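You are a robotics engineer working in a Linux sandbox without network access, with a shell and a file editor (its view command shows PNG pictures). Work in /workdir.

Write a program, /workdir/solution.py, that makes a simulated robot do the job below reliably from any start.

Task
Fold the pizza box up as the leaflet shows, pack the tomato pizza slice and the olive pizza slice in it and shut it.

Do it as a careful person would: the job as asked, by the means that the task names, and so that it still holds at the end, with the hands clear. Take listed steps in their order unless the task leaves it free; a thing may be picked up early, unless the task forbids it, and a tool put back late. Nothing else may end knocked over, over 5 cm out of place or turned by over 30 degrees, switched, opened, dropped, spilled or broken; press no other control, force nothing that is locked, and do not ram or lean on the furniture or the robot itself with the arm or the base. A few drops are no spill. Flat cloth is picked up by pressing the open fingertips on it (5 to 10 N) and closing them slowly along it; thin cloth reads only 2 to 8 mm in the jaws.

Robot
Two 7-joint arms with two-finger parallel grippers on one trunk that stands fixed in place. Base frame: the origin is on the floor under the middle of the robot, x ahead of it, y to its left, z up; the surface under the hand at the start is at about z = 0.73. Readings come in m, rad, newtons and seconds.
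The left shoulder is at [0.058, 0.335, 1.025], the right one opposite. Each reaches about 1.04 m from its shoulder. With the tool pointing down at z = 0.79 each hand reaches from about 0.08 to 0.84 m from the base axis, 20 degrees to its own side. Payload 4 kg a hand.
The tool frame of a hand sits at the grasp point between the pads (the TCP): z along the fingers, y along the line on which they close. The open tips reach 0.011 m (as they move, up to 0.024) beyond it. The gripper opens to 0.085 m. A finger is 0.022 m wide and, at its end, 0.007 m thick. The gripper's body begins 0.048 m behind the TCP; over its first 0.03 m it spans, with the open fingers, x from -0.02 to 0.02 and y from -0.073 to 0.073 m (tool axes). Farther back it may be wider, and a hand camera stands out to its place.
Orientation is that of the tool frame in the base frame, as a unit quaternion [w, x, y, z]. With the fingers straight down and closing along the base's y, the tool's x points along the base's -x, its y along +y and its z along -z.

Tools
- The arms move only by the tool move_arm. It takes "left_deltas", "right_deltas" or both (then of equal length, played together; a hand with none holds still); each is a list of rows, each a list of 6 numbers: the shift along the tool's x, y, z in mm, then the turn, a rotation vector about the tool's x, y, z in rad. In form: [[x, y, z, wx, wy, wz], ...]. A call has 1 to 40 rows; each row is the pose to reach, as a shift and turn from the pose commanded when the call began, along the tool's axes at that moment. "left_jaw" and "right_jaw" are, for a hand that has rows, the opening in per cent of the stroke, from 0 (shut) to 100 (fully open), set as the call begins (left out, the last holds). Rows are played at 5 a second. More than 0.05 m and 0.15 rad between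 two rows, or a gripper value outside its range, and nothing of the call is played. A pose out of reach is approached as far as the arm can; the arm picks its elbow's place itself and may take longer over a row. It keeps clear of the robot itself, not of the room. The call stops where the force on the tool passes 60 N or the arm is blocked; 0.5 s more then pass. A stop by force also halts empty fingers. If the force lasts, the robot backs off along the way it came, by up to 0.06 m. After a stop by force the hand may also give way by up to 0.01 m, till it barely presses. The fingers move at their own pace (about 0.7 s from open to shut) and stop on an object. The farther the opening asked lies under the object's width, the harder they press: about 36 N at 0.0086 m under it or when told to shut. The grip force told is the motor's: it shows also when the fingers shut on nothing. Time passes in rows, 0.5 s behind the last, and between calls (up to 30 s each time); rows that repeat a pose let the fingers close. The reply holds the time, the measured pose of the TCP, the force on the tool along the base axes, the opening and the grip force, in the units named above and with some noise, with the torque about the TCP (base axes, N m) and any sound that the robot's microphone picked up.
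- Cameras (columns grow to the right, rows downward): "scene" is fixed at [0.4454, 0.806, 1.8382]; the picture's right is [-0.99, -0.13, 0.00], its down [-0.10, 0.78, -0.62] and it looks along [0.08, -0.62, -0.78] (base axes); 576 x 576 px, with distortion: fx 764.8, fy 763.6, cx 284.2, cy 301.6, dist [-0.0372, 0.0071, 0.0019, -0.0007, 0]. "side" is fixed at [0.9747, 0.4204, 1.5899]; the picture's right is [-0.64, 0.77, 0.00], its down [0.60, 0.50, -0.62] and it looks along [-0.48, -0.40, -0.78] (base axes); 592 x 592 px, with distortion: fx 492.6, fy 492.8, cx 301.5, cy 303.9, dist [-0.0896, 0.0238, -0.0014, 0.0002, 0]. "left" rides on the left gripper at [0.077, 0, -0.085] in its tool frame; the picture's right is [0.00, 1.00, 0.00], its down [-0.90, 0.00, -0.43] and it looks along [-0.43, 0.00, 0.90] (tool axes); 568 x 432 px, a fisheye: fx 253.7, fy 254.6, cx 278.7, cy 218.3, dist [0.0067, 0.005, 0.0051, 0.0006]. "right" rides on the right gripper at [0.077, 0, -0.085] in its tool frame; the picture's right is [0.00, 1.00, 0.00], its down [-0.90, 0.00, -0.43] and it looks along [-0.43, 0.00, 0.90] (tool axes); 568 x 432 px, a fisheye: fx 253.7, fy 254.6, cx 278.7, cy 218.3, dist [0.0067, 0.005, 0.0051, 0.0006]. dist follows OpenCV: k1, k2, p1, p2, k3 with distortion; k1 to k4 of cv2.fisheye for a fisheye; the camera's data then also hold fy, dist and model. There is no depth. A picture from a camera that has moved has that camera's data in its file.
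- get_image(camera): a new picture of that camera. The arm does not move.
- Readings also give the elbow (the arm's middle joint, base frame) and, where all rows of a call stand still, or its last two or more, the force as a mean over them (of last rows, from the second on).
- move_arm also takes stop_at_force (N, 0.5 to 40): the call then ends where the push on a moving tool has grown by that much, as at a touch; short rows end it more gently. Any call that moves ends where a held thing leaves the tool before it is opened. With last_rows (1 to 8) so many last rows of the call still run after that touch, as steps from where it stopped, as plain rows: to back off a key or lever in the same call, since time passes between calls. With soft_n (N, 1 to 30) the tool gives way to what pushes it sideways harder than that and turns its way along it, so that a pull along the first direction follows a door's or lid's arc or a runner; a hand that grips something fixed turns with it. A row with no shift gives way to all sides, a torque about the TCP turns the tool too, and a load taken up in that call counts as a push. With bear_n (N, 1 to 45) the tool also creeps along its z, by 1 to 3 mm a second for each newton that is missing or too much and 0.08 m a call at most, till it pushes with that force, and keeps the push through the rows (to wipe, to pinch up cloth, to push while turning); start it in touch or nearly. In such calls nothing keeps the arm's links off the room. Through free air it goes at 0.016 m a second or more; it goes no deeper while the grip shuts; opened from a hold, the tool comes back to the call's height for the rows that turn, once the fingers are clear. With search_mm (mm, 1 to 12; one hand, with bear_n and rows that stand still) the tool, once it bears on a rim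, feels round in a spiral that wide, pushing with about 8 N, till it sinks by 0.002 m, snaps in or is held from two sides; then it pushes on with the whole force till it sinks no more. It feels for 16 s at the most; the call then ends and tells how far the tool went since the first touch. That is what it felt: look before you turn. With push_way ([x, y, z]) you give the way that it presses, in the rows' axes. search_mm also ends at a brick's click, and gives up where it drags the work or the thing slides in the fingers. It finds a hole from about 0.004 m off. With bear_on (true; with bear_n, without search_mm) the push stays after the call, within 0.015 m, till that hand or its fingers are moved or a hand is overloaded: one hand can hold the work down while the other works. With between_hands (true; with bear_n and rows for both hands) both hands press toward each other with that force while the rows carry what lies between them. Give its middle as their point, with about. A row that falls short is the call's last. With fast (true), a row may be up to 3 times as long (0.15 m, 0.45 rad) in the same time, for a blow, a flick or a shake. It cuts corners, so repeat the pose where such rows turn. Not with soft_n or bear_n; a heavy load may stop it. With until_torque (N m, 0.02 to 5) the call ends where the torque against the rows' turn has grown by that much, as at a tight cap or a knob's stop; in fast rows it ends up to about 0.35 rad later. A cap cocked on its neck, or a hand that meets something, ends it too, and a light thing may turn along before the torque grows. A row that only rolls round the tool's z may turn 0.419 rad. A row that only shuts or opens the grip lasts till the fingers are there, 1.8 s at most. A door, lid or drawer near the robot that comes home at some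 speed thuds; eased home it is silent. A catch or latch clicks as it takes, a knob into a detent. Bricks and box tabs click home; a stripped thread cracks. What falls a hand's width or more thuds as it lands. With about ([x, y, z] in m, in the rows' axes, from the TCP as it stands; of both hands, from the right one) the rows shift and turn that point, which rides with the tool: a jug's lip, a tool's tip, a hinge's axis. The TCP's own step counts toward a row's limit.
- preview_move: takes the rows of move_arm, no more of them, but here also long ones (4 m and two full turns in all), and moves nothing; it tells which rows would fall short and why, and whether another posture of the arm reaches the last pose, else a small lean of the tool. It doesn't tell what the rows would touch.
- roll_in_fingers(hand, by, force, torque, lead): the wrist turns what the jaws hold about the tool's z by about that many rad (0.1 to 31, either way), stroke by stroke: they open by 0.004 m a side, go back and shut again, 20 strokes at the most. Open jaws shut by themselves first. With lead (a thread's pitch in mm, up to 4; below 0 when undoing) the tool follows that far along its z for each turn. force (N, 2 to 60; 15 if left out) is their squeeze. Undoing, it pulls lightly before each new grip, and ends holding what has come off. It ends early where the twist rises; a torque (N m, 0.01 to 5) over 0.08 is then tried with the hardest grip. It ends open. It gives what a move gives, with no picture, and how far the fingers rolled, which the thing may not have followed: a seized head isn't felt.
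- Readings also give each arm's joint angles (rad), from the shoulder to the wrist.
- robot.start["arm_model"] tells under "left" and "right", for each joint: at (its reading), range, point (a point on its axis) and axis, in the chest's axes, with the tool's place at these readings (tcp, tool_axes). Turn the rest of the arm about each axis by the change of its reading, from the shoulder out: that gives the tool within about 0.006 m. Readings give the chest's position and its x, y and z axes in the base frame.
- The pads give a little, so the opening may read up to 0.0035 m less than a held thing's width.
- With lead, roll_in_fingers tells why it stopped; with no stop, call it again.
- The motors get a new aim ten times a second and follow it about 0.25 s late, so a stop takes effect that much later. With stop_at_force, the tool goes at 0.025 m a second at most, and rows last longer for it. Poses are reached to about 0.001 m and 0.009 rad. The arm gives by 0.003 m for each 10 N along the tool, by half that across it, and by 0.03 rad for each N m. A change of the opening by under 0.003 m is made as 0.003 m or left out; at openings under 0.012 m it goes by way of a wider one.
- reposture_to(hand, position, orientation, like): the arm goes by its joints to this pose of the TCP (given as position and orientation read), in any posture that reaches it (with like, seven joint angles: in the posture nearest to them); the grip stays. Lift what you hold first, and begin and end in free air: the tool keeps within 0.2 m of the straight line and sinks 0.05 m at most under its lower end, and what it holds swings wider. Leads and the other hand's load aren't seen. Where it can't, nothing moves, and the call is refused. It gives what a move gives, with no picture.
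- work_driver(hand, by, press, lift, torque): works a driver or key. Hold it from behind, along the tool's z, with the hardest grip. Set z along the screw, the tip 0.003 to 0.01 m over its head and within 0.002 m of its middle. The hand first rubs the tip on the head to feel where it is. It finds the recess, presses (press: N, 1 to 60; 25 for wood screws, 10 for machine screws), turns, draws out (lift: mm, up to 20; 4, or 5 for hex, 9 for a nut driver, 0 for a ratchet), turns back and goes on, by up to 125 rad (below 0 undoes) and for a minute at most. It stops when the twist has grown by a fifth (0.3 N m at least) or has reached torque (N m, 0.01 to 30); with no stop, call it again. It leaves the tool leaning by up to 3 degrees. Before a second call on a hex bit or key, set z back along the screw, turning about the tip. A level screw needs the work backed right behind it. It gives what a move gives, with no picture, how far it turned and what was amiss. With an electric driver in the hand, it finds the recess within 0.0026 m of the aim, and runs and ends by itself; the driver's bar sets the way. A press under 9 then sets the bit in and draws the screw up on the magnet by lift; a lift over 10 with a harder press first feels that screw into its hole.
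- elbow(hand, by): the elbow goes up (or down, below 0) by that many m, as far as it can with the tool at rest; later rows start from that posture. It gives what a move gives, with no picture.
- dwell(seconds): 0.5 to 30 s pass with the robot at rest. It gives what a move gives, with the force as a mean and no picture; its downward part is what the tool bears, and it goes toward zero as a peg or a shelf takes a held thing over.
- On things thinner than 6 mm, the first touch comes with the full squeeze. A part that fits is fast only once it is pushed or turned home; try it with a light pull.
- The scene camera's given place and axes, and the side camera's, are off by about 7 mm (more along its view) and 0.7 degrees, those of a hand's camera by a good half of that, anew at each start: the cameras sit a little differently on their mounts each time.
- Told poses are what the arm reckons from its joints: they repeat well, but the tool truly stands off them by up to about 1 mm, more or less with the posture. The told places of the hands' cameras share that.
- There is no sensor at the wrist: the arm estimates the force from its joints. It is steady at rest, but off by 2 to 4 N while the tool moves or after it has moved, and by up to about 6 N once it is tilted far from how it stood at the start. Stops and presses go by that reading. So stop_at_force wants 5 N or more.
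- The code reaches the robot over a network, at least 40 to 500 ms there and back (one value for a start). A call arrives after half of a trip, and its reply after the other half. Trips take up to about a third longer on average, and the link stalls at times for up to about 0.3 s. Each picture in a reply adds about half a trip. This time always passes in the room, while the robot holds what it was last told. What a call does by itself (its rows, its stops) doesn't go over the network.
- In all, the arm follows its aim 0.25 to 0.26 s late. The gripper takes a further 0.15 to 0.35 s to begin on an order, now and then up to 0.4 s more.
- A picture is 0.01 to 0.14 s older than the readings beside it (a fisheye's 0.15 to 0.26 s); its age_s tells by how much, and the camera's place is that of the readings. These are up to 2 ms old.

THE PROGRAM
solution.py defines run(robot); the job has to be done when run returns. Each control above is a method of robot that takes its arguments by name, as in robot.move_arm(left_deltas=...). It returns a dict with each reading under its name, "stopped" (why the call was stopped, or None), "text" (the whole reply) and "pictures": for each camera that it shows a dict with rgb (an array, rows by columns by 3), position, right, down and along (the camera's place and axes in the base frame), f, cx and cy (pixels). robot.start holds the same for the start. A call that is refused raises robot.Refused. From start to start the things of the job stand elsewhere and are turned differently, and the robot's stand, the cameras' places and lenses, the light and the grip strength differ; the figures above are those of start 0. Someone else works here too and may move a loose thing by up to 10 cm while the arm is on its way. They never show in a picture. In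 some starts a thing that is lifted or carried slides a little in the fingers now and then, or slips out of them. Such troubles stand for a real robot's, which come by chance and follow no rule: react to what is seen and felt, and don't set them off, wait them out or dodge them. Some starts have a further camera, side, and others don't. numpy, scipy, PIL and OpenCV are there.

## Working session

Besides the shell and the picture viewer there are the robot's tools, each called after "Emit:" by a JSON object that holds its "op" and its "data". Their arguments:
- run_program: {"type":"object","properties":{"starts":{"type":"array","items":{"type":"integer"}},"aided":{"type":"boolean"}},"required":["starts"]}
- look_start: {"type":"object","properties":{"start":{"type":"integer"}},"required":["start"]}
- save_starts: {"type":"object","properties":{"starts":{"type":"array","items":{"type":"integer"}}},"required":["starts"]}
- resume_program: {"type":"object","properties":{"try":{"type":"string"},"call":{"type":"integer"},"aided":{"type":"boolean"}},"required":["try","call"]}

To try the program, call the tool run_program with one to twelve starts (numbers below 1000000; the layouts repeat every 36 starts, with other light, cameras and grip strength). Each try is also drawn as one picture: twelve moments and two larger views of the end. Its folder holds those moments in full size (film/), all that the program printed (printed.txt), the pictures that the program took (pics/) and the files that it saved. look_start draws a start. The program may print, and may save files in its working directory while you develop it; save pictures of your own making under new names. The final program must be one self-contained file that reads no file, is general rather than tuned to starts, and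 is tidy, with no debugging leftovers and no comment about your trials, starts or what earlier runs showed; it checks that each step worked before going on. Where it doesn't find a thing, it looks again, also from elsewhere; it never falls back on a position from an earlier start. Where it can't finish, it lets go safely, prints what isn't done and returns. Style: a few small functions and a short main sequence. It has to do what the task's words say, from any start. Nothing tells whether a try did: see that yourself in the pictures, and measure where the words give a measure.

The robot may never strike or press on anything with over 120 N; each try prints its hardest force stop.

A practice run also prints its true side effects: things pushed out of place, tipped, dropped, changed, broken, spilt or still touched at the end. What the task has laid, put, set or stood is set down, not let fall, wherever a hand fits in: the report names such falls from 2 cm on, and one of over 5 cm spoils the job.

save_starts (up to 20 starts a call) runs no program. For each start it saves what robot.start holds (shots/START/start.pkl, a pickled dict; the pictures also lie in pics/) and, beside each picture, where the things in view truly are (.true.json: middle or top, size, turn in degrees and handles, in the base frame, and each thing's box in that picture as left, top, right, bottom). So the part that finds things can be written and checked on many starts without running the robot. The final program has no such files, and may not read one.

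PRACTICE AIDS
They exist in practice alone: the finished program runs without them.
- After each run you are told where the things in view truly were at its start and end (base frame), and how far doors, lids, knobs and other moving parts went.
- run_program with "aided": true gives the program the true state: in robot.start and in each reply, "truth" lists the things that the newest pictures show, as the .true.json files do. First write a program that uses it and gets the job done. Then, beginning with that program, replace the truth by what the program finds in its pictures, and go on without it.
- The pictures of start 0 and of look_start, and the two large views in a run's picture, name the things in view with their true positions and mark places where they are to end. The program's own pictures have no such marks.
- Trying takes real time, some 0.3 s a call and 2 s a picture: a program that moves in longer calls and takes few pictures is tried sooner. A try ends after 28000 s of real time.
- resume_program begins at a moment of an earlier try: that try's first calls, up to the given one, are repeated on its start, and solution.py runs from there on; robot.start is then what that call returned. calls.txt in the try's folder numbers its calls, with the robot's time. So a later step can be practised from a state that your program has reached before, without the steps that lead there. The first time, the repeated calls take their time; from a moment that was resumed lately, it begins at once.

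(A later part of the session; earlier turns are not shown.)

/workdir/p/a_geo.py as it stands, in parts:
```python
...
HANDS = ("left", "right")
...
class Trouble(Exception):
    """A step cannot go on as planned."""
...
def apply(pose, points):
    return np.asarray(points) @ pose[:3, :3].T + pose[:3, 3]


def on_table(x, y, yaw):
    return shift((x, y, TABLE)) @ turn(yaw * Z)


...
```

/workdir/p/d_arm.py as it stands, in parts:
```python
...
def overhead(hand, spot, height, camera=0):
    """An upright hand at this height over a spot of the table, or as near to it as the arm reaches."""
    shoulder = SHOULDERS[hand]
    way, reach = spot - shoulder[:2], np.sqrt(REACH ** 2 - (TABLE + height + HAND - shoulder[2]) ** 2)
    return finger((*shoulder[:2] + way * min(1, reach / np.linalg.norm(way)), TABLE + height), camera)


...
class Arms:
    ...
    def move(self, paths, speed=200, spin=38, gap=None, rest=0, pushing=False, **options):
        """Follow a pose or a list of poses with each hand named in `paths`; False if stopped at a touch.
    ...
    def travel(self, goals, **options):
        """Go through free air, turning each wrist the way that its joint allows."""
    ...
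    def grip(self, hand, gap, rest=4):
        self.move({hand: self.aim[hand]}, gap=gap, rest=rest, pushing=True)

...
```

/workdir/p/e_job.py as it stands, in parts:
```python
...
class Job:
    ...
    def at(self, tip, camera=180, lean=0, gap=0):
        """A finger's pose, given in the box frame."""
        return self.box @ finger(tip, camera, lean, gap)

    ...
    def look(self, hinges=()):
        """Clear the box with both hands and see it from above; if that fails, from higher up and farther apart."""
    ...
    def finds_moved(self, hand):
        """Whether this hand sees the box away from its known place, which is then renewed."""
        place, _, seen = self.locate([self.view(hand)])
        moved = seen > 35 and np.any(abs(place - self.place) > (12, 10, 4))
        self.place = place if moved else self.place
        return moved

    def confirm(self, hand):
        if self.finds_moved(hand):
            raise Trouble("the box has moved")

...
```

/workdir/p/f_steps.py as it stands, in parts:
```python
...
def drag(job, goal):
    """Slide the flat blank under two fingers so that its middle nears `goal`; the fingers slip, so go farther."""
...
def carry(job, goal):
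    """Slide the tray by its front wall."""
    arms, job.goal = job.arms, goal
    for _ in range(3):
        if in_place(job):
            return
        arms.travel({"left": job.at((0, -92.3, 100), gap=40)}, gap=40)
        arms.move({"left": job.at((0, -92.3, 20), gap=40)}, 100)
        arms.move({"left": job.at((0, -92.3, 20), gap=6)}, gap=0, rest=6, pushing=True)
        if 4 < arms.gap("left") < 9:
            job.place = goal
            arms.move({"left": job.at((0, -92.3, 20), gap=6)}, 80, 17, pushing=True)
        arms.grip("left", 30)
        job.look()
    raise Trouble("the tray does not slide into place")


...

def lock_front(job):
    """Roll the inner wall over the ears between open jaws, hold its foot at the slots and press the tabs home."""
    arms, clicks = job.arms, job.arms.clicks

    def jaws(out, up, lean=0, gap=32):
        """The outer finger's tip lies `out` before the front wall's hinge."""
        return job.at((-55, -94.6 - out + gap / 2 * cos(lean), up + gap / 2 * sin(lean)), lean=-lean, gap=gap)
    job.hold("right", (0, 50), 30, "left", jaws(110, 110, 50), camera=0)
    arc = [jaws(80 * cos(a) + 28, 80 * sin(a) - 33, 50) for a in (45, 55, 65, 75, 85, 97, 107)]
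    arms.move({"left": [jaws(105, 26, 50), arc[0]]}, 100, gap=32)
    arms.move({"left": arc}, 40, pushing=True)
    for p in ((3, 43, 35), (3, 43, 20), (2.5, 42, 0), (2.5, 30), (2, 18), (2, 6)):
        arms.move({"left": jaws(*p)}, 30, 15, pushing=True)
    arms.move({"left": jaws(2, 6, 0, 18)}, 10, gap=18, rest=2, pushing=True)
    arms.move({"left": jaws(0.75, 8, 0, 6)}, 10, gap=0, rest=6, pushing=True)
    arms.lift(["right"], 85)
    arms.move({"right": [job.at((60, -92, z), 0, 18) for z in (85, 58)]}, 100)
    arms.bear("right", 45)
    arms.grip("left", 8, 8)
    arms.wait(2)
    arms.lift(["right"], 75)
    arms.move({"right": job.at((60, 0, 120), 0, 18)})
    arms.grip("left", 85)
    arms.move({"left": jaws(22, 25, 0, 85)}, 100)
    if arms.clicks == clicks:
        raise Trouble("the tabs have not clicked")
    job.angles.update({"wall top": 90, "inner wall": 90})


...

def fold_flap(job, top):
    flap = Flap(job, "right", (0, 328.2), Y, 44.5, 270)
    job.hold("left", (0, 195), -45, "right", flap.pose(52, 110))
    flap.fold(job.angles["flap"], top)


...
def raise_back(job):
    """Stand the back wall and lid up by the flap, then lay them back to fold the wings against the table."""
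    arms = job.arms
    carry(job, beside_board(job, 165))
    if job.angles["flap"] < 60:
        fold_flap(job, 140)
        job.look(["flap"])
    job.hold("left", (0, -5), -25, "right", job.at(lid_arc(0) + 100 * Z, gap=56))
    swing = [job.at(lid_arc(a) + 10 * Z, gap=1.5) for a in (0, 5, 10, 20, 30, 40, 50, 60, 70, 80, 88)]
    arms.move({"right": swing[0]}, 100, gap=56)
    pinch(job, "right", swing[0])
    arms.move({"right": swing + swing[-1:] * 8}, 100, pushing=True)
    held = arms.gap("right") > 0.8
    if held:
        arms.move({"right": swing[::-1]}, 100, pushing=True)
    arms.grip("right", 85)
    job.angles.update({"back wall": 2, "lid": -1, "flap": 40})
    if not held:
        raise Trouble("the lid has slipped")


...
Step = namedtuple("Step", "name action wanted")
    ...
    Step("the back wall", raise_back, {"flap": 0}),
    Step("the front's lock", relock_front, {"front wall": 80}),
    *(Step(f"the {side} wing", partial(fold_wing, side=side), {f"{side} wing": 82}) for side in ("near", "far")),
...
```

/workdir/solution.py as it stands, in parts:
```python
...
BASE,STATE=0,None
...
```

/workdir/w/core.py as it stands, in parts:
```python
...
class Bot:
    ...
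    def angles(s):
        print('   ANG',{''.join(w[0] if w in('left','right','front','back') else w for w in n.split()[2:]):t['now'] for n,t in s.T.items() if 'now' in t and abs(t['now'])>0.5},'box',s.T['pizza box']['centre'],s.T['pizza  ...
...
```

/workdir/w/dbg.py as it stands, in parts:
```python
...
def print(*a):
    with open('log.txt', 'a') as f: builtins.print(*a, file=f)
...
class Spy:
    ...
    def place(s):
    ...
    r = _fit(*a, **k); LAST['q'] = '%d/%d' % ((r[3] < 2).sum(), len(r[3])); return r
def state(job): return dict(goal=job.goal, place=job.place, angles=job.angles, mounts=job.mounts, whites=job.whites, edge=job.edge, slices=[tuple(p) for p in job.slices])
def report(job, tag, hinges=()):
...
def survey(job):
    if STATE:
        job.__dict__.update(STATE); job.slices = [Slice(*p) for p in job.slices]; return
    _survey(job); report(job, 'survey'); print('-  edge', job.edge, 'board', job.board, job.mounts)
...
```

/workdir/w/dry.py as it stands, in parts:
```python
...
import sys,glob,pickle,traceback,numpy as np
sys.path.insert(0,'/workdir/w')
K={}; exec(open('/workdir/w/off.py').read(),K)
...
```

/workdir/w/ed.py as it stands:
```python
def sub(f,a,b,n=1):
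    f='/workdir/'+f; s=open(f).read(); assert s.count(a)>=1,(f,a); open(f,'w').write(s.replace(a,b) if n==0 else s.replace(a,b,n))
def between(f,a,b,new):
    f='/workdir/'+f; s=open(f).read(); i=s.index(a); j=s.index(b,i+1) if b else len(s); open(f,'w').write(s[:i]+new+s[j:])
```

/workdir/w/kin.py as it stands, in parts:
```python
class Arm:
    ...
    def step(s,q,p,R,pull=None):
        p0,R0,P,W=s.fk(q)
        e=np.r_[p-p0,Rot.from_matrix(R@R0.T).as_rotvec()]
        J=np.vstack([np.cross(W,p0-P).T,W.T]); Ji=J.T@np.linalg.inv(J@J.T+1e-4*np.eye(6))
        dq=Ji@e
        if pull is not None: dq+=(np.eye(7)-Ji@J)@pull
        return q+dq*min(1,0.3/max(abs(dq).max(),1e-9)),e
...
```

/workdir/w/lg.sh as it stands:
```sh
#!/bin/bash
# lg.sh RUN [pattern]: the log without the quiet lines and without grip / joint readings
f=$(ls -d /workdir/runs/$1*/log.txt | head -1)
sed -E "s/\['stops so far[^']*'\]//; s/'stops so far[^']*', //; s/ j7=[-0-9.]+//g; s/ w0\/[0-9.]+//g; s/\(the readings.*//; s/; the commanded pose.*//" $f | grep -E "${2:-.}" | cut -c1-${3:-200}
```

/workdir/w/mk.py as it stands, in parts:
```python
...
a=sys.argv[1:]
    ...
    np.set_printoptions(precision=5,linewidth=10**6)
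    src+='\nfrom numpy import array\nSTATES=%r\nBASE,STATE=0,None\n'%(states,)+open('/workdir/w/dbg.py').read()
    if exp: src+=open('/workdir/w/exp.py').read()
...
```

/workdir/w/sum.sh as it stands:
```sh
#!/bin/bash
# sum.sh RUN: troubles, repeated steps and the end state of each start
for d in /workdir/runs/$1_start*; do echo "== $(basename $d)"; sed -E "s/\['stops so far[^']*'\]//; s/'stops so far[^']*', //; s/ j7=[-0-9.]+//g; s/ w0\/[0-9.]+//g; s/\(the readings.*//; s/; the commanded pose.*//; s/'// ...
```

```bash
cd /workdir; cat > w/e1.py <<'EOF'
import sys; sys.path.insert(0,'/workdir/w')
from ed import *
f='p/f_steps.py'
sub('p/e_job.py','> (12, 10, 4))','> (14, 14, 4))')
sub(f,'''def lock_front(job):
    """Roll the inner wall over the ears between open jaws, hold its foot at the slots and press the tabs home."""
    arms, clicks = job.arms, job.arms.clicks
''','''def press_tabs(job):
    """Roll the inner wall over the ears between open jaws, hold its foot at the slots and press the tabs home."""
    arms = job.arms
''')
between(f,'    if arms.clicks == clicks:','def fold_flap(','''

def lock_front(job):
    """The front is locked when it stands and its tabs have clicked since it was last seen open."""
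    if job.angles["front wall"] < 80 or not job.arms.clicks:
        job.arms.clicks = 0
        press_tabs(job)
    if not job.arms.clicks:
        raise Trouble("the tabs have not clicked")
    job.angles.update({"wall top": 90, "inner wall": 90})


''')
sub(f,'''Step("the front's lock", relock_front, {"front wall": 80}),''','''Step("the front's lock, which the back wall strains", lock_front, {"front wall": 80}),''')
sub('w/dbg.py','def state(job): return dict(goal=job.goal,','def state(job): return dict(clicks=job.arms.clicks, goal=job.goal,')
sub('w/dbg.py','job.__dict__.update(STATE);',"job.__dict__.update(STATE); job.arms.clicks = STATE.get('clicks', 2 * (job.angles['front wall'] >= 80));")
EOF
python3 w/e1.py; sed -n '/^def press_tabs/,/^def fold_flap/p' p/f_steps.py | tail -22; w/lg.sh 074_start177 'STEP|see lr' | tail -9; w/lg.sh 074_start169 'STEP|^[a-z]' | tail -12
```

```text
    arms.lift(["right"], 85)
    arms.move({"right": [job.at((60, -92, z), 0, 18) for z in (85, 58)]}, 100)
    arms.bear("right", 45)
    arms.grip("left", 8, 8)
    arms.wait(2)
    arms.lift(["right"], 75)
    arms.move({"right": job.at((60, 0, 120), 0, 18)})
    arms.grip("left", 85)
    arms.move({"left": jaws(22, 25, 0, 85)}, 100)


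def lock_front(job):
    """The front is locked when it stands and its tabs have clicked since it was last seen open."""
    if job.angles["front wall"] < 80 or not job.arms.clicks:
        job.arms.clicks = 0
        press_tabs(job)
    if not job.arms.clicks:
        raise Trouble("the tabs have not clicked")
    job.angles.update({"wall top": 90, "inner wall": 90})


def fold_flap(job, top):
#STEP the far back ear call 96 t207
-108 see lr [ 463.  -171.5  175.7] err [-1.6  1.3  0.2] 414 fbear 91/92 
#STEP the front wall call 108 t234
-133 see lr [ 463.6 -171.3  175.8] err [-1.4  1.7  0.2] 476 fwall 49/47 
#STEP the inner wall call 133 t293
-156 see lr [ 466.4 -169.   175.5] err [-0.8  1.3  0.1] 589 fwall 91/90 wtop 58/97 iwall 8/83 
-184 see lr [ 467.6 -167.4  175.2] err [-0.6  1.3 -0. ] 572 fwall 91/90 wtop 58/97 iwall 8/83 
-212 see lr [ 468.9 -165.6  175.3] err [-0.9  1.4  0.2] 581 fwall 91/90 wtop 58/96 iwall 8/83 
-240 see lr [ 470.2 -163.   175.1] err [-0.7  1.3 -0.1] 588 fwall 90/90 wtop 58/96 iwall 8/83 
#STEP the far front ear call 69 t148
#STEP the near back ear call 81 t174
#STEP the far back ear call 93 t202
#STEP the front wall call 105 t231
#STEP the inner wall call 157 t345
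#STEP the back wall call 184 t400
#STEP the front's lock call 224 t488
#STEP the near wing call 228 t491
#STEP the far wing call 247 t533
#STEP the flap call 274 t587
#STEP packing the slices call 288 t622
#STEP shutting the lid call 337 t692
```

```bash
cd /workdir; python3 - <<'EOF'
import sys; sys.path.insert(0,'/workdir/w')
from ed import *
sub('p/f_steps.py','''Step("the front's lock, which the back wall strains", lock_front, {"front wall": 80}),''','''Step("the front's lock", lock_front, {"front wall": 80}),  # raising the back wall may spring it open''')
EOF
w/lg.sh 074_start169 '^.1(1[5-9]|2[0-9]|3[0-2]) ' 170
```

```text
 115 t249 raise_front.straighten_sides l F[0, 1, 1] fside=88 
 116 t252 raise_front.travel l F[0, 1, 1]  
 117 t254 seat.go l F[0, 1, 1]  
 118 t255 seat.go l F[-1, 17, 10]  
 119 t258 rise.go l F[2, 14, 5] wtop=10 iwall=12 
 120 t259 seat.go l F[0, 0, 0] wtop=0 iwall=0 
 121 t260 seat.go l F[0, 17, 10]  
 122 t264 rise.go l F[1, 3, 1] fwall=24 wtop=25 iwall=23 
 123 t269 raise_front.go l F[0, 0, 2] fwall=7 wtop=6 iwall=6 
 124 t277 raise_front.wait l F[0, 0, 2]  
 125 t281 raise_front.go l F[0, 1, 0]  
 126 t283 look.lift l F[0, 2, 0] r F[0, 0, 0]  
 127 t286 look.travel l F[1, 1, 2] r F[0, 2, -1]  
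-129 see lr [ 359.7 -232.4  177.2] err [ 1.1 -1.8 -0.1] 386 fwall 6/7 wtop 58/6 
 130 t289 hold.travel l F[0, 1, 1] r F[-2, 1, 1]  
-131 confirm [ 0.1 -0.9 -0. ] 89
 132 t292 raise_front.hold r F[-1, 2, 2]  
```

```bash
cd /workdir; python3 - <<'EOF'
import sys; sys.path.insert(0,'/workdir/w')
from ed import *
sub('p/f_steps.py','''        arms.travel({"left": job.at((0, -92.3, 100), gap=40)}, gap=40)
''','''        arms.travel({"left": job.at((0, -92.3, 100), gap=40)}, gap=40)
        job.confirm("right")
''')
EOF
cp w/exp.py w/exp_grip.py; cat > w/exp.py <<'EOF'

SETS = [{'the far side': (60, -50, 15), 'the near back ear': (50, 40, -20), 'the flap': (70, -60, 20), 'packing the slices': (50, -60, -15), 'shutting the lid': (60, -70, 15)},
        {'the near side': (0, -90, -15), 'the far front ear': (70, -60, 10), 'the front wall': (80, 20, 10), 'the back wall': (40, 60, -20), 'the far wing': (50, -60, -15), 'shutting the lid': (20, -25, 5)},
        {'the near front ear': (20, -35, 8), 'the far back ear': (25, -35, -8), 'the near wing': (0, -90, 10), 'packing the slices': (20, -30, 8)}]
_att = attempt
def attempt(job, step):
    x = job.robot.start['left_position']
    NUDGES = SETS[WHICH.get(round(x[0], 3), 0)]
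    if step.name in NUDGES:
        old, goal = job.place.copy(), job.goal.copy(); d = np.array(NUDGES[step.name], float)
        if job.angles['front wall'] < 20:
            drag(job, np.r_[apply(on_table(*(job.place + d)), 85 * Y)[:2], job.place[2] + d[2]]); job.look()
        else: carry(job, job.place + d)
        print('NUDGED', step.name, job.place - old)
        job.place, job.goal = old, goal
        job.arms.travel({hand: overhead(hand, job.place[:2] + (-30, aside), 200) for hand, aside in zip(HANDS, (100, -200))}, gap=0)
    _att(job, step)
EOF
python3 - <<'EOF'
import pickle
for s in (13,15,33,20,23,26): print(s, pickle.load(open(f'/workdir/shots/{s}/start.pkl','rb'))['left_position'])
EOF
```

```text
13 [0.5505, 0.3014, 0.9798]
15 [0.5042, 0.2029, 0.9902]
33 [0.5179, 0.1669, 0.9701]
20 [0.5398, 0.3187, 0.9697]
23 [0.5094, 0.1888, 1.0096]
26 [0.5034, 0.2031, 0.9753]
```

```bash
cd /workdir; echo "WHICH = {0.55: 0, 0.551: 0, 0.504: 1, 0.518: 2}" >> w/exp.py; python3 w/mk.py exp
```

```text
(no output)
```

Emit:
{"op": "run_program", "data": {"starts": [157,159,177], "aided": true}}

```text
start 157: the program ran to its end; ended at 942 s after 473 calls; force stops 0; side effects: none; picture: runs/075_start157/film.png
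truly, at the start (base frame, m): pizza box middle [0.372, -0.153, 0.731], turned -157.0 degrees; tomato pizza slice middle [0.421, 0.235, 0.75], turned 132.0 degrees; pizza box inside top [0.373, -0.155, 0.732], turned -157.0 degrees; olive pizza slice middle [0.483, 0.295, 0.75], turned 137.0 degrees; serving board middle [0.452, 0.265, 0.736], turned 44.0 degrees; pizza box leaflet middle [0.709, -0.192, 0.863], turned -90.0 degrees; pizza box left back ear middle [0.526, -0.219, 0.731], turned to 0.0 degrees (shut 90.0, open 0.0); pizza box left side middle [0.48, -0.108, 0.731], turned to 0.0 degrees (shut 90.0, open 0.0); pizza box back wall middle [0.419, -0.265, 0.731], turned to -0.0 degrees (shut 90.0, open 0.0); pizza box left lid wing middle [0.565, -0.335, 0.731], turned to 0.0 degrees (shut 90.0, open 0.0); pizza box lid middle [0.464, -0.373, 0.731], turned to 0.0 degrees (shut 90.0, open 0.0); bottle pump middle [0.551, 0.57, 0.796], turned 0.0 degrees; pizza box left front ear middle [0.433, 0.004, 0.731], turned to -0.0 degrees (shut 90.0, open 0.0); pizza box right back ear middle [0.311, -0.309, 0.731], turned to 0.0 degrees (shut 90.0, open 0.0); pizza box front wall middle [0.326, -0.042, 0.731], turned to -0.0 degrees (shut 90.0, open 0.0); pizza box right side middle [0.264, -0.198, 0.731], turned to 0.0 degrees (shut 90.0, open 0.0)
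truly, at the end (base frame, m): pizza box middle [0.339, -0.009, 0.731], turned -180.0 degrees; tomato pizza slice middle [0.341, -0.059, 0.74], turned -179.0 degrees; pizza box inside top [0.339, -0.01, 0.732], turned -180.0 degrees; olive pizza slice middle [0.341, 0.015, 0.74], turned -179.0 degrees; pizza box wall top middle [0.338, 0.084, 0.783], turned to 90.2 degrees (shut 90.0, open 0.0); pizza box lid middle [0.339, -0.014, 0.784], turned to 91.5 degrees (shut 90.0, open 0.0); pizza box lid flap middle [0.338, 0.078, 0.763], turned to 88.3 degrees (shut 90.0, open 0.0); pizza box inner wall middle [0.338, 0.081, 0.757], turned to 89.0 degrees (shut 90.0, open 0.0); pizza box front wall middle [0.338, 0.086, 0.757], turned to 89.5 degrees (shut 90.0, open 0.0); pizza box right front ear middle [0.277, 0.084, 0.757], turned to 89.6 degrees (shut 90.0, open 0.0); pizza box left front ear middle [0.4, 0.084, 0.757], turned to 89.6 degrees (shut 90.0, open 0.0); pizza box right lid wing middle [0.252, -0.01, 0.763], turned to 93.6 degrees (shut 90.0, open 0.0); pizza box back wall middle [0.339, -0.104, 0.757], turned to 87.8 degrees (shut 90.0, open 0.0); pizza box right side middle [0.248, -0.009, 0.757], turned to 90.3 degrees (shut 90.0, open 0.0); pizza box right back ear middle [0.276, -0.1, 0.757], turned to 92.0 degrees (shut 90.0, open 0.0); pizza box left lid wing middle [0.424, -0.01, 0.763], turned to 94.8 degrees (shut 90.0, open 0.0)
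truly, parts that move: pizza box left back ear turns from 90 (shut) to 0 (open) degrees: 0 at the start, -27.7 to 156.1 on the way, 91.4 at the end; pizza box left side turns from 90 (shut) to 0 (open) degrees: 0 at the start, 0 to 149.2 on the way, 89.9 at the end; pizza box back wall turns from 90 (shut) to 0 (open) degrees: -0 at the start, -4 to 90.5 on the way, 87.8 at the end; pizza box left lid wing turns from 90 (shut) to 0 (open) degrees: 0 at the start, 0 to 159.2 on the way, 94.8 at the end; pizza box lid turns from 90 (shut) to 0 (open) degrees: 0 at the start, -2.8 to 91.5 on the way, 91.5 at the end; pizza box left front ear turns from 90 (shut) to 0 (open) degrees: -0 at the start, -27.7 to 159.2 on the way, 89.6 at the end; pizza box right back ear turns from 90 (shut) to 0 (open) degrees: 0 at the start, -27.7 to 158.5 on the way, 92 at the end; pizza box front wall turns from 90 (shut) to 0 (open) degrees: -0 at the start, -0.1 to 90.6 on the way, 89.5 at the end

start 159: the program ran to its end; ended at 923 s after 467 calls; force stops 0; side effects: none; picture: runs/075_start159/film.png
truly, at the start (base frame, m): pizza box middle [0.495, -0.1, 0.731], turned 147.0 degrees; tomato pizza slice middle [0.465, 0.22, 0.75], turned -105.0 degrees; pizza box inside top [0.494, -0.101, 0.732], turned 147.0 degrees; olive pizza slice middle [0.381, 0.239, 0.75], turned -100.0 degrees; pizza box left back ear middle [0.528, -0.264, 0.731], turned to 0.0 degrees (shut 90.0, open 0.0); pizza box back wall middle [0.43, -0.201, 0.731], turned to -0.0 degrees (shut 90.0, open 0.0); pizza box left side middle [0.594, -0.163, 0.731], turned to -0.0 degrees (shut 90.0, open 0.0); serving board middle [0.423, 0.23, 0.736], turned 167.0 degrees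; pizza box left lid wing middle [0.455, -0.362, 0.731], turned to 0.0 degrees (shut 90.0, open 0.0); pizza box lid middle [0.366, -0.3, 0.731], turned to 0.0 degrees (shut 90.0, open 0.0); pizza box right back ear middle [0.332, -0.137, 0.731], turned to 0.0 degrees (shut 90.0, open 0.0); pizza box right side middle [0.397, -0.036, 0.731], turned to 0.0 degrees (shut 90.0, open 0.0); pizza box left front ear middle [0.659, -0.061, 0.731], turned to -0.0 degrees (shut 90.0, open 0.0); pizza box front wall middle [0.561, 0.002, 0.731], turned to -0.0 degrees (shut 90.0, open 0.0); pizza box right lid wing middle [0.273, -0.244, 0.731], turned to 0.0 degrees (shut 90.0, open 0.0); pizza box right front ear middle [0.463, 0.066, 0.731], turned to -0.0 degrees (shut 90.0, open 0.0)
truly, at the end (base frame, m): pizza box middle [0.389, -0.006, 0.731], turned -180.0 degrees; pizza box inside top [0.389, -0.007, 0.732], turned -180.0 degrees; pizza box wall top middle [0.389, 0.086, 0.783], turned to 89.4 degrees (shut 90.0, open 0.0); pizza box lid middle [0.389, -0.012, 0.784], turned to 91.7 degrees (shut 90.0, open 0.0); pizza box lid flap middle [0.389, 0.08, 0.763], turned to 88.1 degrees (shut 90.0, open 0.0); pizza box inner wall middle [0.389, 0.084, 0.757], turned to 89.8 degrees (shut 90.0, open 0.0); pizza box front wall middle [0.389, 0.089, 0.757], turned to 89.5 degrees (shut 90.0, open 0.0); pizza box right front ear middle [0.327, 0.086, 0.756], turned to 89.6 degrees (shut 90.0, open 0.0); pizza box left front ear middle [0.451, 0.086, 0.757], turned to 89.6 degrees (shut 90.0, open 0.0); pizza box right lid wing middle [0.303, -0.008, 0.763], turned to 93.5 degrees (shut 90.0, open 0.0); pizza box back wall middle [0.389, -0.102, 0.757], turned to 87.8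 degrees (shut 90.0, open 0.0); pizza box right side middle [0.298, -0.006, 0.757], turned to 90.6 degrees (shut 90.0, open 0.0); pizza box right back ear middle [0.326, -0.098, 0.756], turned to 91.4 degrees (shut 90.0, open 0.0); pizza box left lid wing middle [0.475, -0.008, 0.763], turned to 94.0 degrees (shut 90.0, open 0.0); pizza box left back ear middle [0.452, -0.098, 0.757], turned to 91.0 degrees (shut 90.0, open 0.0); pizza box left side middle [0.48, -0.006, 0.757], turned to 89.7 degrees (shut 90.0, open 0.0)
truly, parts that move: pizza box left back ear turns from 90 (shut) to 0 (open) degrees: 0 at the start, -27 to 159.2 on the way, 91 at the end; pizza box back wall turns from 90 (shut) to 0 (open) degrees: -0 at the start, -3.7 to 90.5 on the way, 87.8 at the end; pizza box left side turns from 90 (shut) to 0 (open) degrees: -0 at the start, -0 to 148.7 on the way, 89.7 at the end; pizza box left lid wing turns from 90 (shut) to 0 (open) degrees: 0 at the start, -0.1 to 158 on the way, 94 at the end; pizza box lid turns from 90 (shut) to 0 (open) degrees: 0 at the start, -3.4 to 91.7 on the way, 91.7 at the end; pizza box right back ear turns from 90 (shut) to 0 (open) degrees: 0 at the start, -27.7 to 157.2 on the way, 91.4 at the end; pizza box right side turns from 90 (shut) to 0 (open) degrees: 0 at the start, 0 to 149.7 on the way, 90.6 at the end; pizza box left front ear turns from 90 (shut) to 0 (open) degrees: -0 at the start, -27.1 to 155.7 on the way, 89.6 at the end

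start 177: the program ran to its end; ended at 1003 s after 491 calls; force stops 0; side effects: none; picture: runs/075_start177/film.png
truly, at the start (base frame, m): pizza box middle [0.503, -0.197, 0.731], turned 161.0 degrees; tomato pizza slice middle [0.454, 0.181, 0.75], turned 125.0 degrees; pizza box inside top [0.502, -0.198, 0.732], turned 161.0 degrees; olive pizza slice middle [0.523, 0.232, 0.75], turned 130.0 degrees; serving board middle [0.489, 0.207, 0.736], turned 37.0 degrees; pizza box back wall middle [0.464, -0.311, 0.731], turned to -0.0 degrees (shut 90.0, open 0.0); pizza box right side middle [0.392, -0.159, 0.731], turned to 0.0 degrees (shut 90.0, open 0.0); pizza box left side middle [0.614, -0.234, 0.731], turned to 0.0 degrees (shut 90.0, open 0.0); pizza box right back ear middle [0.354, -0.273, 0.731], turned to 0.0 degrees (shut 90.0, open 0.0); pizza box left back ear middle [0.575, -0.348, 0.731], turned to 0.0 degrees (shut 90.0, open 0.0); pizza box front wall middle [0.541, -0.082, 0.731], turned to -0.0 degrees (shut 90.0, open 0.0); pizza box lid middle [0.427, -0.422, 0.731], turned to 0.0 degrees (shut 90.0, open 0.0); pizza box wall top middle [0.55, -0.056, 0.731], turned to -0.0 degrees (shut 90.0, open 0.0); pizza box right front ear middle [0.431, -0.044, 0.731], turned to -0.0 degrees (shut 90.0, open 0.0); pizza box left front ear middle [0.652, -0.119, 0.731], turned to -0.0 degrees (shut 90.0, open 0.0); pizza box inner wall middle [0.559, -0.029, 0.731], turned to -0.0 degrees (shut 90.0, open 0.0)
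truly, at the end (base frame, m): pizza box middle [0.391, -0.04, 0.731], turned -180.0 degrees; tomato pizza slice middle [0.394, -0.09, 0.74], turned -179.0 degrees; pizza box inside top [0.391, -0.041, 0.732], turned -180.0 degrees; olive pizza slice middle [0.394, -0.016, 0.74], turned -179.0 degrees; pizza box wall top middle [0.391, 0.053, 0.783], turned to 90.2 degrees (shut 90.0, open 0.0); pizza box lid middle [0.391, -0.045, 0.783], turned to 92.2 degrees (shut 90.0, open 0.0); pizza box lid flap middle [0.391, 0.046, 0.761], turned to 87.6 degrees (shut 90.0, open 0.0); pizza box inner wall middle [0.391, 0.05, 0.757], turned to 89.0 degrees (shut 90.0, open 0.0); pizza box front wall middle [0.391, 0.055, 0.757], turned to 89.5 degrees (shut 90.0, open 0.0); pizza box right front ear middle [0.33, 0.053, 0.757], turned to 89.6 degrees (shut 90.0, open 0.0); pizza box left front ear middle [0.453, 0.053, 0.757], turned to 89.6 degrees (shut 90.0, open 0.0); pizza box right lid wing middle [0.305, -0.041, 0.762], turned to 93.2 degrees (shut 90.0, open 0.0); pizza box back wall middle [0.391, -0.135, 0.757], turned to 87.8 degrees (shut 90.0, open 0.0); pizza box right back ear middle [0.328, -0.132, 0.757], turned to 90.6 degrees (shut 90.0, open 0.0); pizza box right side middle [0.3, -0.04, 0.757], turned to 90.4 degrees (shut 90.0, open 0.0); pizza box left lid wing middle [0.477, -0.041, 0.762], turned to 94.6 degrees (shut 90.0, open 0.0)
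truly, parts that move: pizza box back wall turns from 90 (shut) to 0 (open) degrees: -0 at the start, -3.2 to 90.5 on the way, 87.8 at the end; pizza box right side turns from 90 (shut) to 0 (open) degrees: 0 at the start, 0 to 149.8 on the way, 90.4 at the end; pizza box left side turns from 90 (shut) to 0 (open) degrees: 0 at the start, 0 to 149.6 on the way, 89.8 at the end; pizza box right back ear turns from 90 (shut) to 0 (open) degrees: 0 at the start, -27.7 to 156.9 on the way, 90.6 at the end; pizza box left back ear turns from 90 (shut) to 0 (open) degrees: 0 at the start, -27.7 to 156.5 on the way, 90.3 at the end; pizza box front wall turns from 90 (shut) to 0 (open) degrees: -0 at the start, -0.1 to 90.5 on the way, 89.5 at the end; pizza box lid turns from 90 (shut) to 0 (open) degrees: 0 at the start, -0.4 to 92.2 on the way, 92.2 at the end; pizza box wall top turns from 90 (shut) to 0 (open) degrees: -0 at the start, -0 to 102.9 on the way, 90.2 at the end
```

```bash
cd /workdir; w/sum.sh 075
```

```text
== 075_start157
NUDGED the far side [ 64.6 -55.   14.5]
*51 confirm [ 64.7 -53.6  14.5] 106
the far side: the box has moved
NUDGED the near back ear [ 47.7  44.8 -18.5]
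*116 confirm [ 47.1  43.8 -18.5] 104
the near back ear: the box has moved
NUDGED the flap [ 69.1 -60.4  19.7]
*326 confirm [ 67.9 -61.6  19.9] 122
the flap: the box has moved
NUDGED packing the slices [ 49.7 -59.7 -14.6]
*383 confirm [ 51.3 -58.  -14.5] 231
NUDGED shutting the lid [ 60.4 -71.1  15.1]
*429 confirm [ 58.7 -71.8  14.9] 234
shutting the lid: the box has moved
#END call 473 t941 {fwall: 90, wtop: 90, iwall: 89, bwall: 88, lid: 92, flap: 88, nside: 90, nwing: 94, nbear: 92, nfear: 90, fside: 90, fwing: 95, fbear: 91, ffear: 90}
== 075_start159
NUDGED the far side [ 62.9 -55.5  13.5]
*51 confirm [ 63.9 -54.   13.3] 107
the far side: the box has moved
NUDGED the near back ear [ 48.8  43.6 -18.1]
*118 confirm [ 49.5  42.7 -18. ] 104
the near back ear: the box has moved
NUDGED the flap [ 69.3 -56.9  20.1]
*320 confirm [ 70.  -59.7  20.3] 126
the flap: the box has moved
NUDGED packing the slices [ 51.6 -59.6 -14.7]
*377 confirm [ 52.9 -58.7 -14.6] 253
NUDGED shutting the lid [ 61.1 -68.6  14.6]
*423 confirm [ 59.1 -70.   14.5] 238
shutting the lid: the box has moved
#END call 467 t922 {fwall: 90, wtop: 89, iwall: 90, bwall: 88, lid: 92, flap: 88, nside: 91, nwing: 94, nbear: 91, nfear: 90, fside: 90, fwing: 94, fbear: 91, ffear: 90}
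== 075_start177
*9 survey [ 502.  -194.1  161.5] err [-0.8  2.7  0.1] 742/742 
NUDGED the far side [ 65.8 -54.2  14.8]
*52 confirm [ 69.7 -52.8  14.6] 109
the far side: the box has moved
NUDGED the near back ear [ 43.3  44.7 -18.2]
*117 confirm [ 44.8  44.9 -18.4] 81
the near back ear: the box has moved
the back wall: the flap is not in the jaws
NUDGED the flap [ 68.9 -57.7  20. ]
*343 confirm [ 69.4 -60.8  20.1] 126
the flap: the box has moved
NUDGED packing the slices [ 50.  -59.5 -14.8]
*400 confirm [ 50.9 -57.3 -14.7] 252
!424 t862 pack.put l F[0, 2, 0] w49/1.2 olive[450, -79, 783, 165, 0] [stopped in row 4 (left hand): the held thing left the tool
NUDGED shutting the lid [ 60.8 -69.2  14.9]
*447 confirm [ 59.5 -69.5  14.8] 232
shutting the lid: the box has moved
#END call 491 t1003 {fwall: 90, wtop: 90, iwall: 89, bwall: 88, lid: 92, flap: 88, nside: 90, nwing: 93, nbear: 91, nfear: 90, fside: 90, fwing: 95, fbear: 90, ffear: 90}
```

```bash
cd /workdir; n=$(grep -n 'flap is not in the jaws' runs/075_start177/log.txt | cut -d: -f1); sed -n "$((n-22)),$((n+34))p" runs/075_start177/log.txt | sed -E "s/\['stops so far[^']*'\]//; s/'stops so far[^']*', //; s/ j7=[-0-9.]+//g; s/ w0\/[0-9.]+//g" | cut -c1-150
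```

```text
 226 t463 fold_flap.hold l F[0, 1, -1]  
 227 t465 hold.bear l F[-5, 9, 28]  
 228 t467 seat.go r F[2, -2, 0]  
 229 t468 seat.go r F[0, -22, 6]  
 230 t469 seat.go r F[-1, -17, 7]  
 231 t472 rise.go r F[0, -18, 2] flap=22 
 232 t473 seat.go r F[0, -1, -2] flap=5 
 233 t475 seat.go r F[1, -19, 6]  
 234 t477 rise.go r F[1, -15, 4] flap=28 
 235 t478 rise.go r F[0, -4, 1] flap=57 
 236 t480 fold.go r F[1, -3, 1] flap=141 
 237 t491 fold.wait l F[-5, 8, 29]  
 238 t494 fold.go r F[1, -2, 0] flap=84 
 239 t496 look.lift l F[0, 1, -2] r F[-1, -1, 0]  
 240 t499 look.travel l F[1, -1, 0] r F[0, -5, 0]  
-242 see lr [441.5 -41.4 180.2] err [-1.5  2.3  0.1] 471 flap 83/84 
 243 t503 hold.travel l F[-1, 1, 0] r F[2, -3, 1]  
-244 confirm [ 1.7 -1.7 -0.7] 113
 245 t506 raise_back.hold l F[1, 0, 0]  
 246 t508 hold.bear l F[-4, 1, 27]  
 247 t509 raise_back r F[0, -1, 1] w56/0.1 flap=21 
 248 t512 raise_back.pinch r F[0, -2, 1] flap=47 
the back wall: the flap is not in the jaws
 249 t514 look.lift l F[0, 0, -2] r F[0, -2, -1]  
 250 t516 look.travel l F[2, 0, 0] r F[0, -2, 0]  
-252 see lr [441.4 -40.6 180.1] err [-1.6  2.3  0.1] 456 flap 42/47 
 253 t521 hold.travel l F[-1, 1, -2] r F[0, -2, -1]  
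-254 confirm [ 1.8 -3.4 -0.1] 73
 255 t523 fold_flap.hold l F[1, -1, -1]  
 256 t524 hold.bear l F[-4, 8, 29]  
 257 t526 fold.go r F[1, -3, 2]  
 258 t528 rise.go r F[0, -3, 0] flap=53 
 259 t529 rise.go r F[0, -1, 0] flap=64 
 260 t531 fold.go r F[0, -4, 2] flap=142 
 261 t542 fold.wait l F[-4, 7, 30]  
 262 t545 fold.go r F[1, -2, -1] flap=85 
 263 t546 look.lift l F[0, 1, -1] r F[0, -1, -1]  
 264 t549 look.travel l F[0, 0, -2] r F[0, -4, 1]  
-266 see lr [441.7 -41.6 180.1] err [-1.2  1.8 -0.1] 496 flap 84/85 
 267 t553 hold.travel l F[2, 0, -2] r F[0, -4, 3]  
-268 confirm [ 3.  -0.9 -0.7] 125
 269 t556 raise_back.hold l F[1, 1, 1]  
 270 t558 hold.bear l F[-5, 3, 27]  
 271 t559 raise_back r F[1, -2, 1] w56/0.1  
 272 t562 raise_back.pinch r F[0, -4, 1] w2/33.9 flap=90 
 273 t570 raise_back r F[2, -3, -3] w2/34.0 bwall=80 lid=11 flap=-1 
 274 t576 raise_back r F[0, -6, 0] w2/34.3 bwall=0 lid=-0 flap=90 
 275 t580 raise_back.grip r F[-1, -1, -1] w85/0.0 flap=40 
 276 t581 look.lift l F[1, 0, -2] r F[0, -1, 0] w85/0.0  
 277 t583 look.travel l F[1, -1, -2] r F[0, -2, 0]  
-279 see lr [441.9 -41.3 180. ] err [-1.1  1.4 -0. ] 512 flap 39/40 
#STEP the front's lock call 279 t583
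 280 t586 look.lift l F[1, -1, -2] r F[0, -3, 0]  
 281 t587 look.travel l F[1, -1, -2] r F[0, -3, 0]  
-283 see lr [442.  -41.4 180.1] err [-1.   1.3  0. ] 500 fwall 90/90 
#STEP the near wing call 283 t587
 284 t592 hold.travel l F[1, 1, -1] r F[0, -1, 1]  
```

```bash
cd /workdir; python3 - <<'EOF'
import sys; sys.path.insert(0,'/workdir/w')
from ed import *
sub('p/f_steps.py','''    arms.move({"right": swing[0]}, 100, gap=56)
''','''    arms.grip("right", 56)
    arms.move({"right": swing[0]}, 100)
''')
sub('w/exp.py','SETS[WHICH.get(round(x[0], 3), 0)]','SETS[1 if job.edge > 250 else 2]')
EOF
python3 w/mk.py exp
```

```text
(no output)
```

Emit:
{"op": "run_program", "data": {"starts": [164,173], "aided": true}}

```text
start 164: the program ran to its end; ended at 864 s after 434 calls; force stops 0; side effects: none; picture: runs/076_start164/film.png
truly, at the start (base frame, m): pizza box middle [0.457, -0.154, 0.731], turned 170.0 degrees; tomato pizza slice middle [0.436, 0.233, 0.75], turned 43.0 degrees; pizza box inside top [0.456, -0.155, 0.732], turned 170.0 degrees; olive pizza slice middle [0.497, 0.173, 0.75], turned 48.0 degrees; bottle pump middle [0.551, 0.52, 0.796], turned 0.0 degrees; serving board middle [0.466, 0.203, 0.736], turned -45.0 degrees; pizza box back wall middle [0.435, -0.273, 0.731], turned to -0.0 degrees (shut 90.0, open 0.0); pizza box left side middle [0.572, -0.174, 0.731], turned to 0.0 degrees (shut 90.0, open 0.0); pizza box left back ear middle [0.551, -0.292, 0.731], turned to 0.0 degrees (shut 90.0, open 0.0); pizza box right side middle [0.341, -0.133, 0.731], turned to 0.0 degrees (shut 90.0, open 0.0); pizza box right back ear middle [0.321, -0.252, 0.731], turned to 0.0 degrees (shut 90.0, open 0.0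); palm brush middle [0.63, 0.525, 0.774], turned 90.0 degrees; pizza box front wall middle [0.478, -0.035, 0.731], turned to -0.0 degrees (shut 90.0, open 0.0); pizza box lid middle [0.415, -0.388, 0.731], turned to 0.0 degrees (shut 90.0, open 0.0); pizza box left front ear middle [0.593, -0.055, 0.731], turned to -0.0 degrees (shut 90.0, open 0.0); pizza box left lid wing middle [0.521, -0.411, 0.731], turned to 0.0 degrees (shut 90.0, open 0.0)
truly, at the end (base frame, m): pizza box middle [0.364, -0.079, 0.731], turned -171.0 degrees; tomato pizza slice middle [0.37, -0.134, 0.74], turned -174.0 degrees; pizza box inside top [0.364, -0.08, 0.732], turned -171.0 degrees; olive pizza slice middle [0.361, -0.063, 0.74], turned -172.0 degrees; pizza box wall top middle [0.35, 0.012, 0.783], turned to 91.0 degrees (shut 90.0, open 0.0); pizza box lid middle [0.364, -0.085, 0.784], turned to 91.8 degrees (shut 90.0, open 0.0); pizza box lid flap middle [0.351, 0.006, 0.762], turned to 88.0 degrees (shut 90.0, open 0.0); pizza box inner wall middle [0.35, 0.01, 0.757], turned to 88.2 degrees (shut 90.0, open 0.0); pizza box front wall middle [0.349, 0.015, 0.757], turned to 89.5 degrees (shut 90.0, open 0.0); pizza box right front ear middle [0.288, 0.003, 0.757], turned to 89.6 degrees (shut 90.0, open 0.0); pizza box left front ear middle [0.411, 0.022, 0.757], turned to 89.6 degrees (shut 90.0, open 0.0); pizza box right back ear middle [0.315, -0.179, 0.757], turned to 90.9 degrees (shut 90.0, open 0.0); pizza box right lid wing middle [0.278, -0.094, 0.763], turned to 92.5 degrees (shut 90.0, open 0.0); pizza box back wall middle [0.378, -0.174, 0.757], turned to 87.8 degrees (shut 90.0, open 0.0); pizza box right side middle [0.274, -0.093, 0.757], turned to 89.7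 degrees (shut 90.0, open 0.0); pizza box left lid wing middle [0.449, -0.067, 0.763], turned to 93.3 degrees (shut 90.0, open 0.0)
truly, parts that move: pizza box back wall turns from 90 (shut) to 0 (open) degrees: -0 at the start, -3.3 to 90.5 on the way, 87.8 at the end; pizza box left side turns from 90 (shut) to 0 (open) degrees: 0 at the start, 0 to 149.4 on the way, 89.7 at the end; pizza box left back ear turns from 90 (shut) to 0 (open) degrees: 0 at the start, -27.7 to 155.7 on the way, 90.7 at the end; pizza box right side turns from 90 (shut) to 0 (open) degrees: 0 at the start, 0 to 148 on the way, 89.7 at the end; pizza box right back ear turns from 90 (shut) to 0 (open) degrees: 0 at the start, -25.1 to 156.4 on the way, 90.9 at the end; pizza box front wall turns from 90 (shut) to 0 (open) degrees: -0 at the start, -0.1 to 90.5 on the way, 89.5 at the end; pizza box lid turns from 90 (shut) to 0 (open) degrees: 0 at the start, -3.1 to 91.8 on the way, 91.8 at the end; pizza box left front ear turns from 90 (shut) to 0 (open) degrees: -0 at the start, -27.7 to 157.4 on the way, 89.6 at the end

start 173: the program ran to its end; ended at 911 s after 471 calls; force stops 1, the hardest at 68 N; side effects: none; picture: runs/076_start173/film.png
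truly, at the start (base frame, m): pizza box middle [0.467, -0.044, 0.731], turned -152.0 degrees; tomato pizza slice middle [0.514, 0.294, 0.75], turned -101.0 degrees; pizza box inside top [0.467, -0.045, 0.732], turned -152.0 degrees; olive pizza slice middle [0.429, 0.307, 0.75], turned -96.0 degrees; pizza box right side middle [0.364, -0.099, 0.731], turned to 0.0 degrees (shut 90.0, open 0.0); pizza box front wall middle [0.41, 0.062, 0.731], turned to -0.0 degrees (shut 90.0, open 0.0); pizza box left side middle [0.57, 0.011, 0.731], turned to 0.0 degrees (shut 90.0, open 0.0); pizza box back wall middle [0.524, -0.15, 0.731], turned to -0.0 degrees (shut 90.0, open 0.0); pizza box wall top middle [0.396, 0.087, 0.731], turned to -0.0 degrees (shut 90.0, open 0.0); pizza box right front ear middle [0.306, 0.008, 0.731], turned to -0.0 degrees (shut 90.0, open 0.0); pizza box right back ear middle [0.421, -0.205, 0.731], turned to 0.0 degrees (shut 90.0, open 0.0); pizza box left front ear middle [0.512, 0.118, 0.731], turned to -0.0 degrees (shut 90.0, open 0.0); pizza box inner wall middle [0.383, 0.112, 0.731], turned to -0.0 degrees (shut 90.0, open 0.0); pizza box left back ear middle [0.626, -0.095, 0.731], turned to 0.0 degrees (shut 90.0, open 0.0); bottle pump middle [0.601, 0.62, 0.796], turned 0.0 degrees; serving board middle [0.472, 0.301, 0.736], turned 171.0 degrees
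truly, at the end (base frame, m): pizza box middle [0.411, -0.032, 0.731], turned -176.0 degrees; tomato pizza slice middle [0.414, -0.081, 0.74], turned 3.0 degrees; pizza box inside top [0.411, -0.034, 0.732], turned -176.0 degrees; olive pizza slice middle [0.411, -0.021, 0.74], turned 4.0 degrees; pizza box wall top middle [0.404, 0.06, 0.783], turned to 91.2 degrees (shut 90.0, open 0.0); pizza box lid middle [0.411, -0.038, 0.781], turned to 93.2 degrees (shut 90.0, open 0.0); pizza box lid flap middle [0.404, 0.054, 0.758], turned to 86.7 degrees (shut 90.0, open 0.0); pizza box inner wall middle [0.404, 0.057, 0.757], turned to 88.0 degrees (shut 90.0, open 0.0); pizza box front wall middle [0.404, 0.062, 0.757], turned to 89.5 degrees (shut 90.0, open 0.0); pizza box right front ear middle [0.343, 0.055, 0.757], turned to 89.6 degrees (shut 90.0, open 0.0); pizza box left front ear middle [0.466, 0.064, 0.757], turned to 89.6 degrees (shut 90.0, open 0.0); pizza box right back ear middle [0.355, -0.128, 0.757], turned to 91.0 degrees (shut 90.0, open 0.0); pizza box back wall middle [0.418, -0.128, 0.757], turned to 87.8 degrees (shut 90.0, open 0.0); pizza box right lid wing middle [0.325, -0.041, 0.76], turned to 94.0 degrees (shut 90.0, open 0.0); pizza box right side middle [0.32, -0.039, 0.757], turned to 90.2 degrees (shut 90.0, open 0.0); pizza box left lid wing middle [0.497, -0.028, 0.76], turned to 94.2 degrees (shut 90.0, open 0.0)
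truly, parts that move: pizza box right side turns from 90 (shut) to 0 (open) degrees: 0 at the start, 0 to 149.8 on the way, 90.2 at the end; pizza box front wall turns from 90 (shut) to 0 (open) degrees: -0 at the start, -0.1 to 90.6 on the way, 89.5 at the end; pizza box left side turns from 90 (shut) to 0 (open) degrees: 0 at the start, 0 to 148.9 on the way, 89.9 at the end; pizza box back wall turns from 90 (shut) to 0 (open) degrees: -0 at the start, -4 to 90.5 on the way, 87.8 at the end; pizza box wall top turns from 90 (shut) to 0 (open) degrees: -0 at the start, -0 to 103 on the way, 91.2 at the end; pizza box right front ear turns from 90 (shut) to 0 (open) degrees: -0 at the start, -27.7 to 171.2 on the way, 89.6 at the end; pizza box right back ear turns from 90 (shut) to 0 (open) degrees: 0 at the start, -27.7 to 159.4 on the way, 91 at the end; pizza box left front ear turns from 90 (shut) to 0 (open) degrees: -0 at the start, -27.5 to 157.5 on the way, 89.6 at the end
```

```bash
cd /workdir; w/sum.sh 076
```

```text
== 076_start164
NUDGED the near front ear [ 23.  -37.6   8. ]
*70 confirm [ 22.7 -38.8   8. ] 82
the near front ear: the box has moved
NUDGED the far back ear [ 23.4 -36.6  -7.4]
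*129 confirm [ 25.  -36.6  -7.7] 126
the far back ear: the box has moved
NUDGED the near wing [ -1.1 -91.1  10.1]
*265 confirm [ -2.7 -92.4  10.2] 173
the near wing: the box has moved
NUDGED packing the slices [ 19.5 -31.7   8.4]
*372 confirm [ 19.4 -32.8   8.3] 202
#END call 434 t863 {fwall: 90, wtop: 91, iwall: 88, bwall: 88, lid: 92, flap: 88, nside: 90, nwing: 92, nbear: 91, nfear: 90, fside: 90, fwing: 93, fbear: 91, ffear: 90}
== 076_start173
NUDGED the near side [  0.5 -98.9 -14.7]
*32 confirm [  0.5 -99.9 -14.8] 89
the near side: the box has moved
NUDGED the far front ear [ 74.8 -66.6   8.5]
*108 confirm [ 75.5 -67.9   8.6] 127
the far front ear: the box has moved
NUDGED the front wall [85.4 20.6  7.8]
*167 confirm [ 31.7 231.2  19.2] 27
!168 t324 raise_front.hold r F[0, 1, 4] nside=92 [stopped in row 3 (right hand): the force on the tool passed its limit at 68 N 
the front wall: stopped in row 3 (right hand): the force on the tool passed its limit at 68 N 
NUDGED the back wall [ 40.9  59.3 -20.5]
*244 confirm [ 40.1  60.2 -20.4] 247
the back wall: the box has moved
NUDGED the far wing [ 49.  -60.1 -15.5]
*327 confirm [ 48.5 -60.  -15.4] 235
the far wing: the box has moved
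NUDGED shutting the lid [ 19.9 -25.    5. ]
*437 confirm [ 21.7 -27.2   4.7] 94
shutting the lid: the box has moved
#END call 471 t911 {fwall: 90, wtop: 91, iwall: 88, bwall: 88, lid: 93, flap: 87, nside: 90, nwing: 94, nbear: 91, nfear: 90, fside: 90, fwing: 94, fbear: 91, ffear: 90}
```

```bash
cd /workdir; rm -rf w/p_076; cp -r p w/p_076; python3 w/mk.py final; python3 - <<'EOF'
import ast,re,collections
src=open('/workdir/solution.py').read(); t=ast.parse(src)
defs=[]
for n in ast.walk(t):
    if isinstance(n,(ast.FunctionDef,ast.ClassDef)): defs.append(n.name)
    if isinstance(n,ast.Name) and isinstance(n.ctx,ast.Store): defs.append(n.id)
    if isinstance(n,ast.Attribute) and isinstance(n.ctx,ast.Store): defs.append(n.attr)
    if isinstance(n,(ast.Import,ast.ImportFrom)): defs+= [a.asname or a.name for a in n.names]
uses=collections.Counter([n.id for n in ast.walk(t) if isinstance(n,ast.Name) and isinstance(n.ctx,ast.Load)]+[n.attr for n in ast.walk(t) if isinstance(n,ast.Attribute) and isinstance(n.ctx,ast.Load)])
print('unused', sorted({d for d in defs if not uses[d]}))
for f in ast.walk(t):
    if isinstance(f,ast.FunctionDef):
        loads={n.id for n in ast.walk(f) if isinstance(n,ast.Name) and isinstance(n.ctx,ast.Load)}
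        un=[a.arg for a in f.args.args if a.arg not in loads]+[n.id for n in ast.walk(f) if isinstance(n,ast.Name) and isinstance(n.ctx,ast.Store) and n.id not in loads and n.id!='_']
        if un: print(f.name,un)
print(len(src.split('\n')), max((f.end_lineno-f.lineno+1,f.name) for f in ast.walk(t) if isinstance(f,ast.FunctionDef)))
EOF
grep -n 'open(\|pickle\|truth' solution.py; grep -n -B3 -A1 '^# ----' solution.py | head -70
```

```text
unused ['LID', '_', '__init__', 'run']
1143 (32, 'fit_box')
25-    """A step cannot go on as planned."""
26-
27-
28:# ---------------------------------------------------------------- geometry
29-
--
71-    return shift(tip) @ turn(-lean * X) @ turn(camera * Z) @ turn(180 * X) @ shift(-overhang * Z)
72-
73-
74:# ---------------------------------------------------------------- the blank
75-
--
117-    return corners
118-
119-
120:# ---------------------------------------------------------------- seeing
121-
--
371-    return places[0, steps[-1], 0]
372-
373-
374:# ---------------------------------------------------------------- moving
375-
--
522-        self.aim[hand] = self.felt(hand)
523-
524-
525:# ---------------------------------------------------------------- what is known of the table
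526-
--
636-    raise Trouble("the things on the table are not found")
637-
638-
639:# ---------------------------------------------------------------- moving the box
640-
--
737-        carry(job, job.goal)
738-
739-
740:# ---------------------------------------------------------------- folding
741-
--
936-    flap.fold(job.angles[f"{side} wing"], 160)
937-
938-
939:# ---------------------------------------------------------------- packing and shutting
940-
--
1092-    job.angles.update({"back wall": 90, "lid": 90, "flap": 88})
1093-
1094-
1095:# ---------------------------------------------------------------- the job
1096-
```

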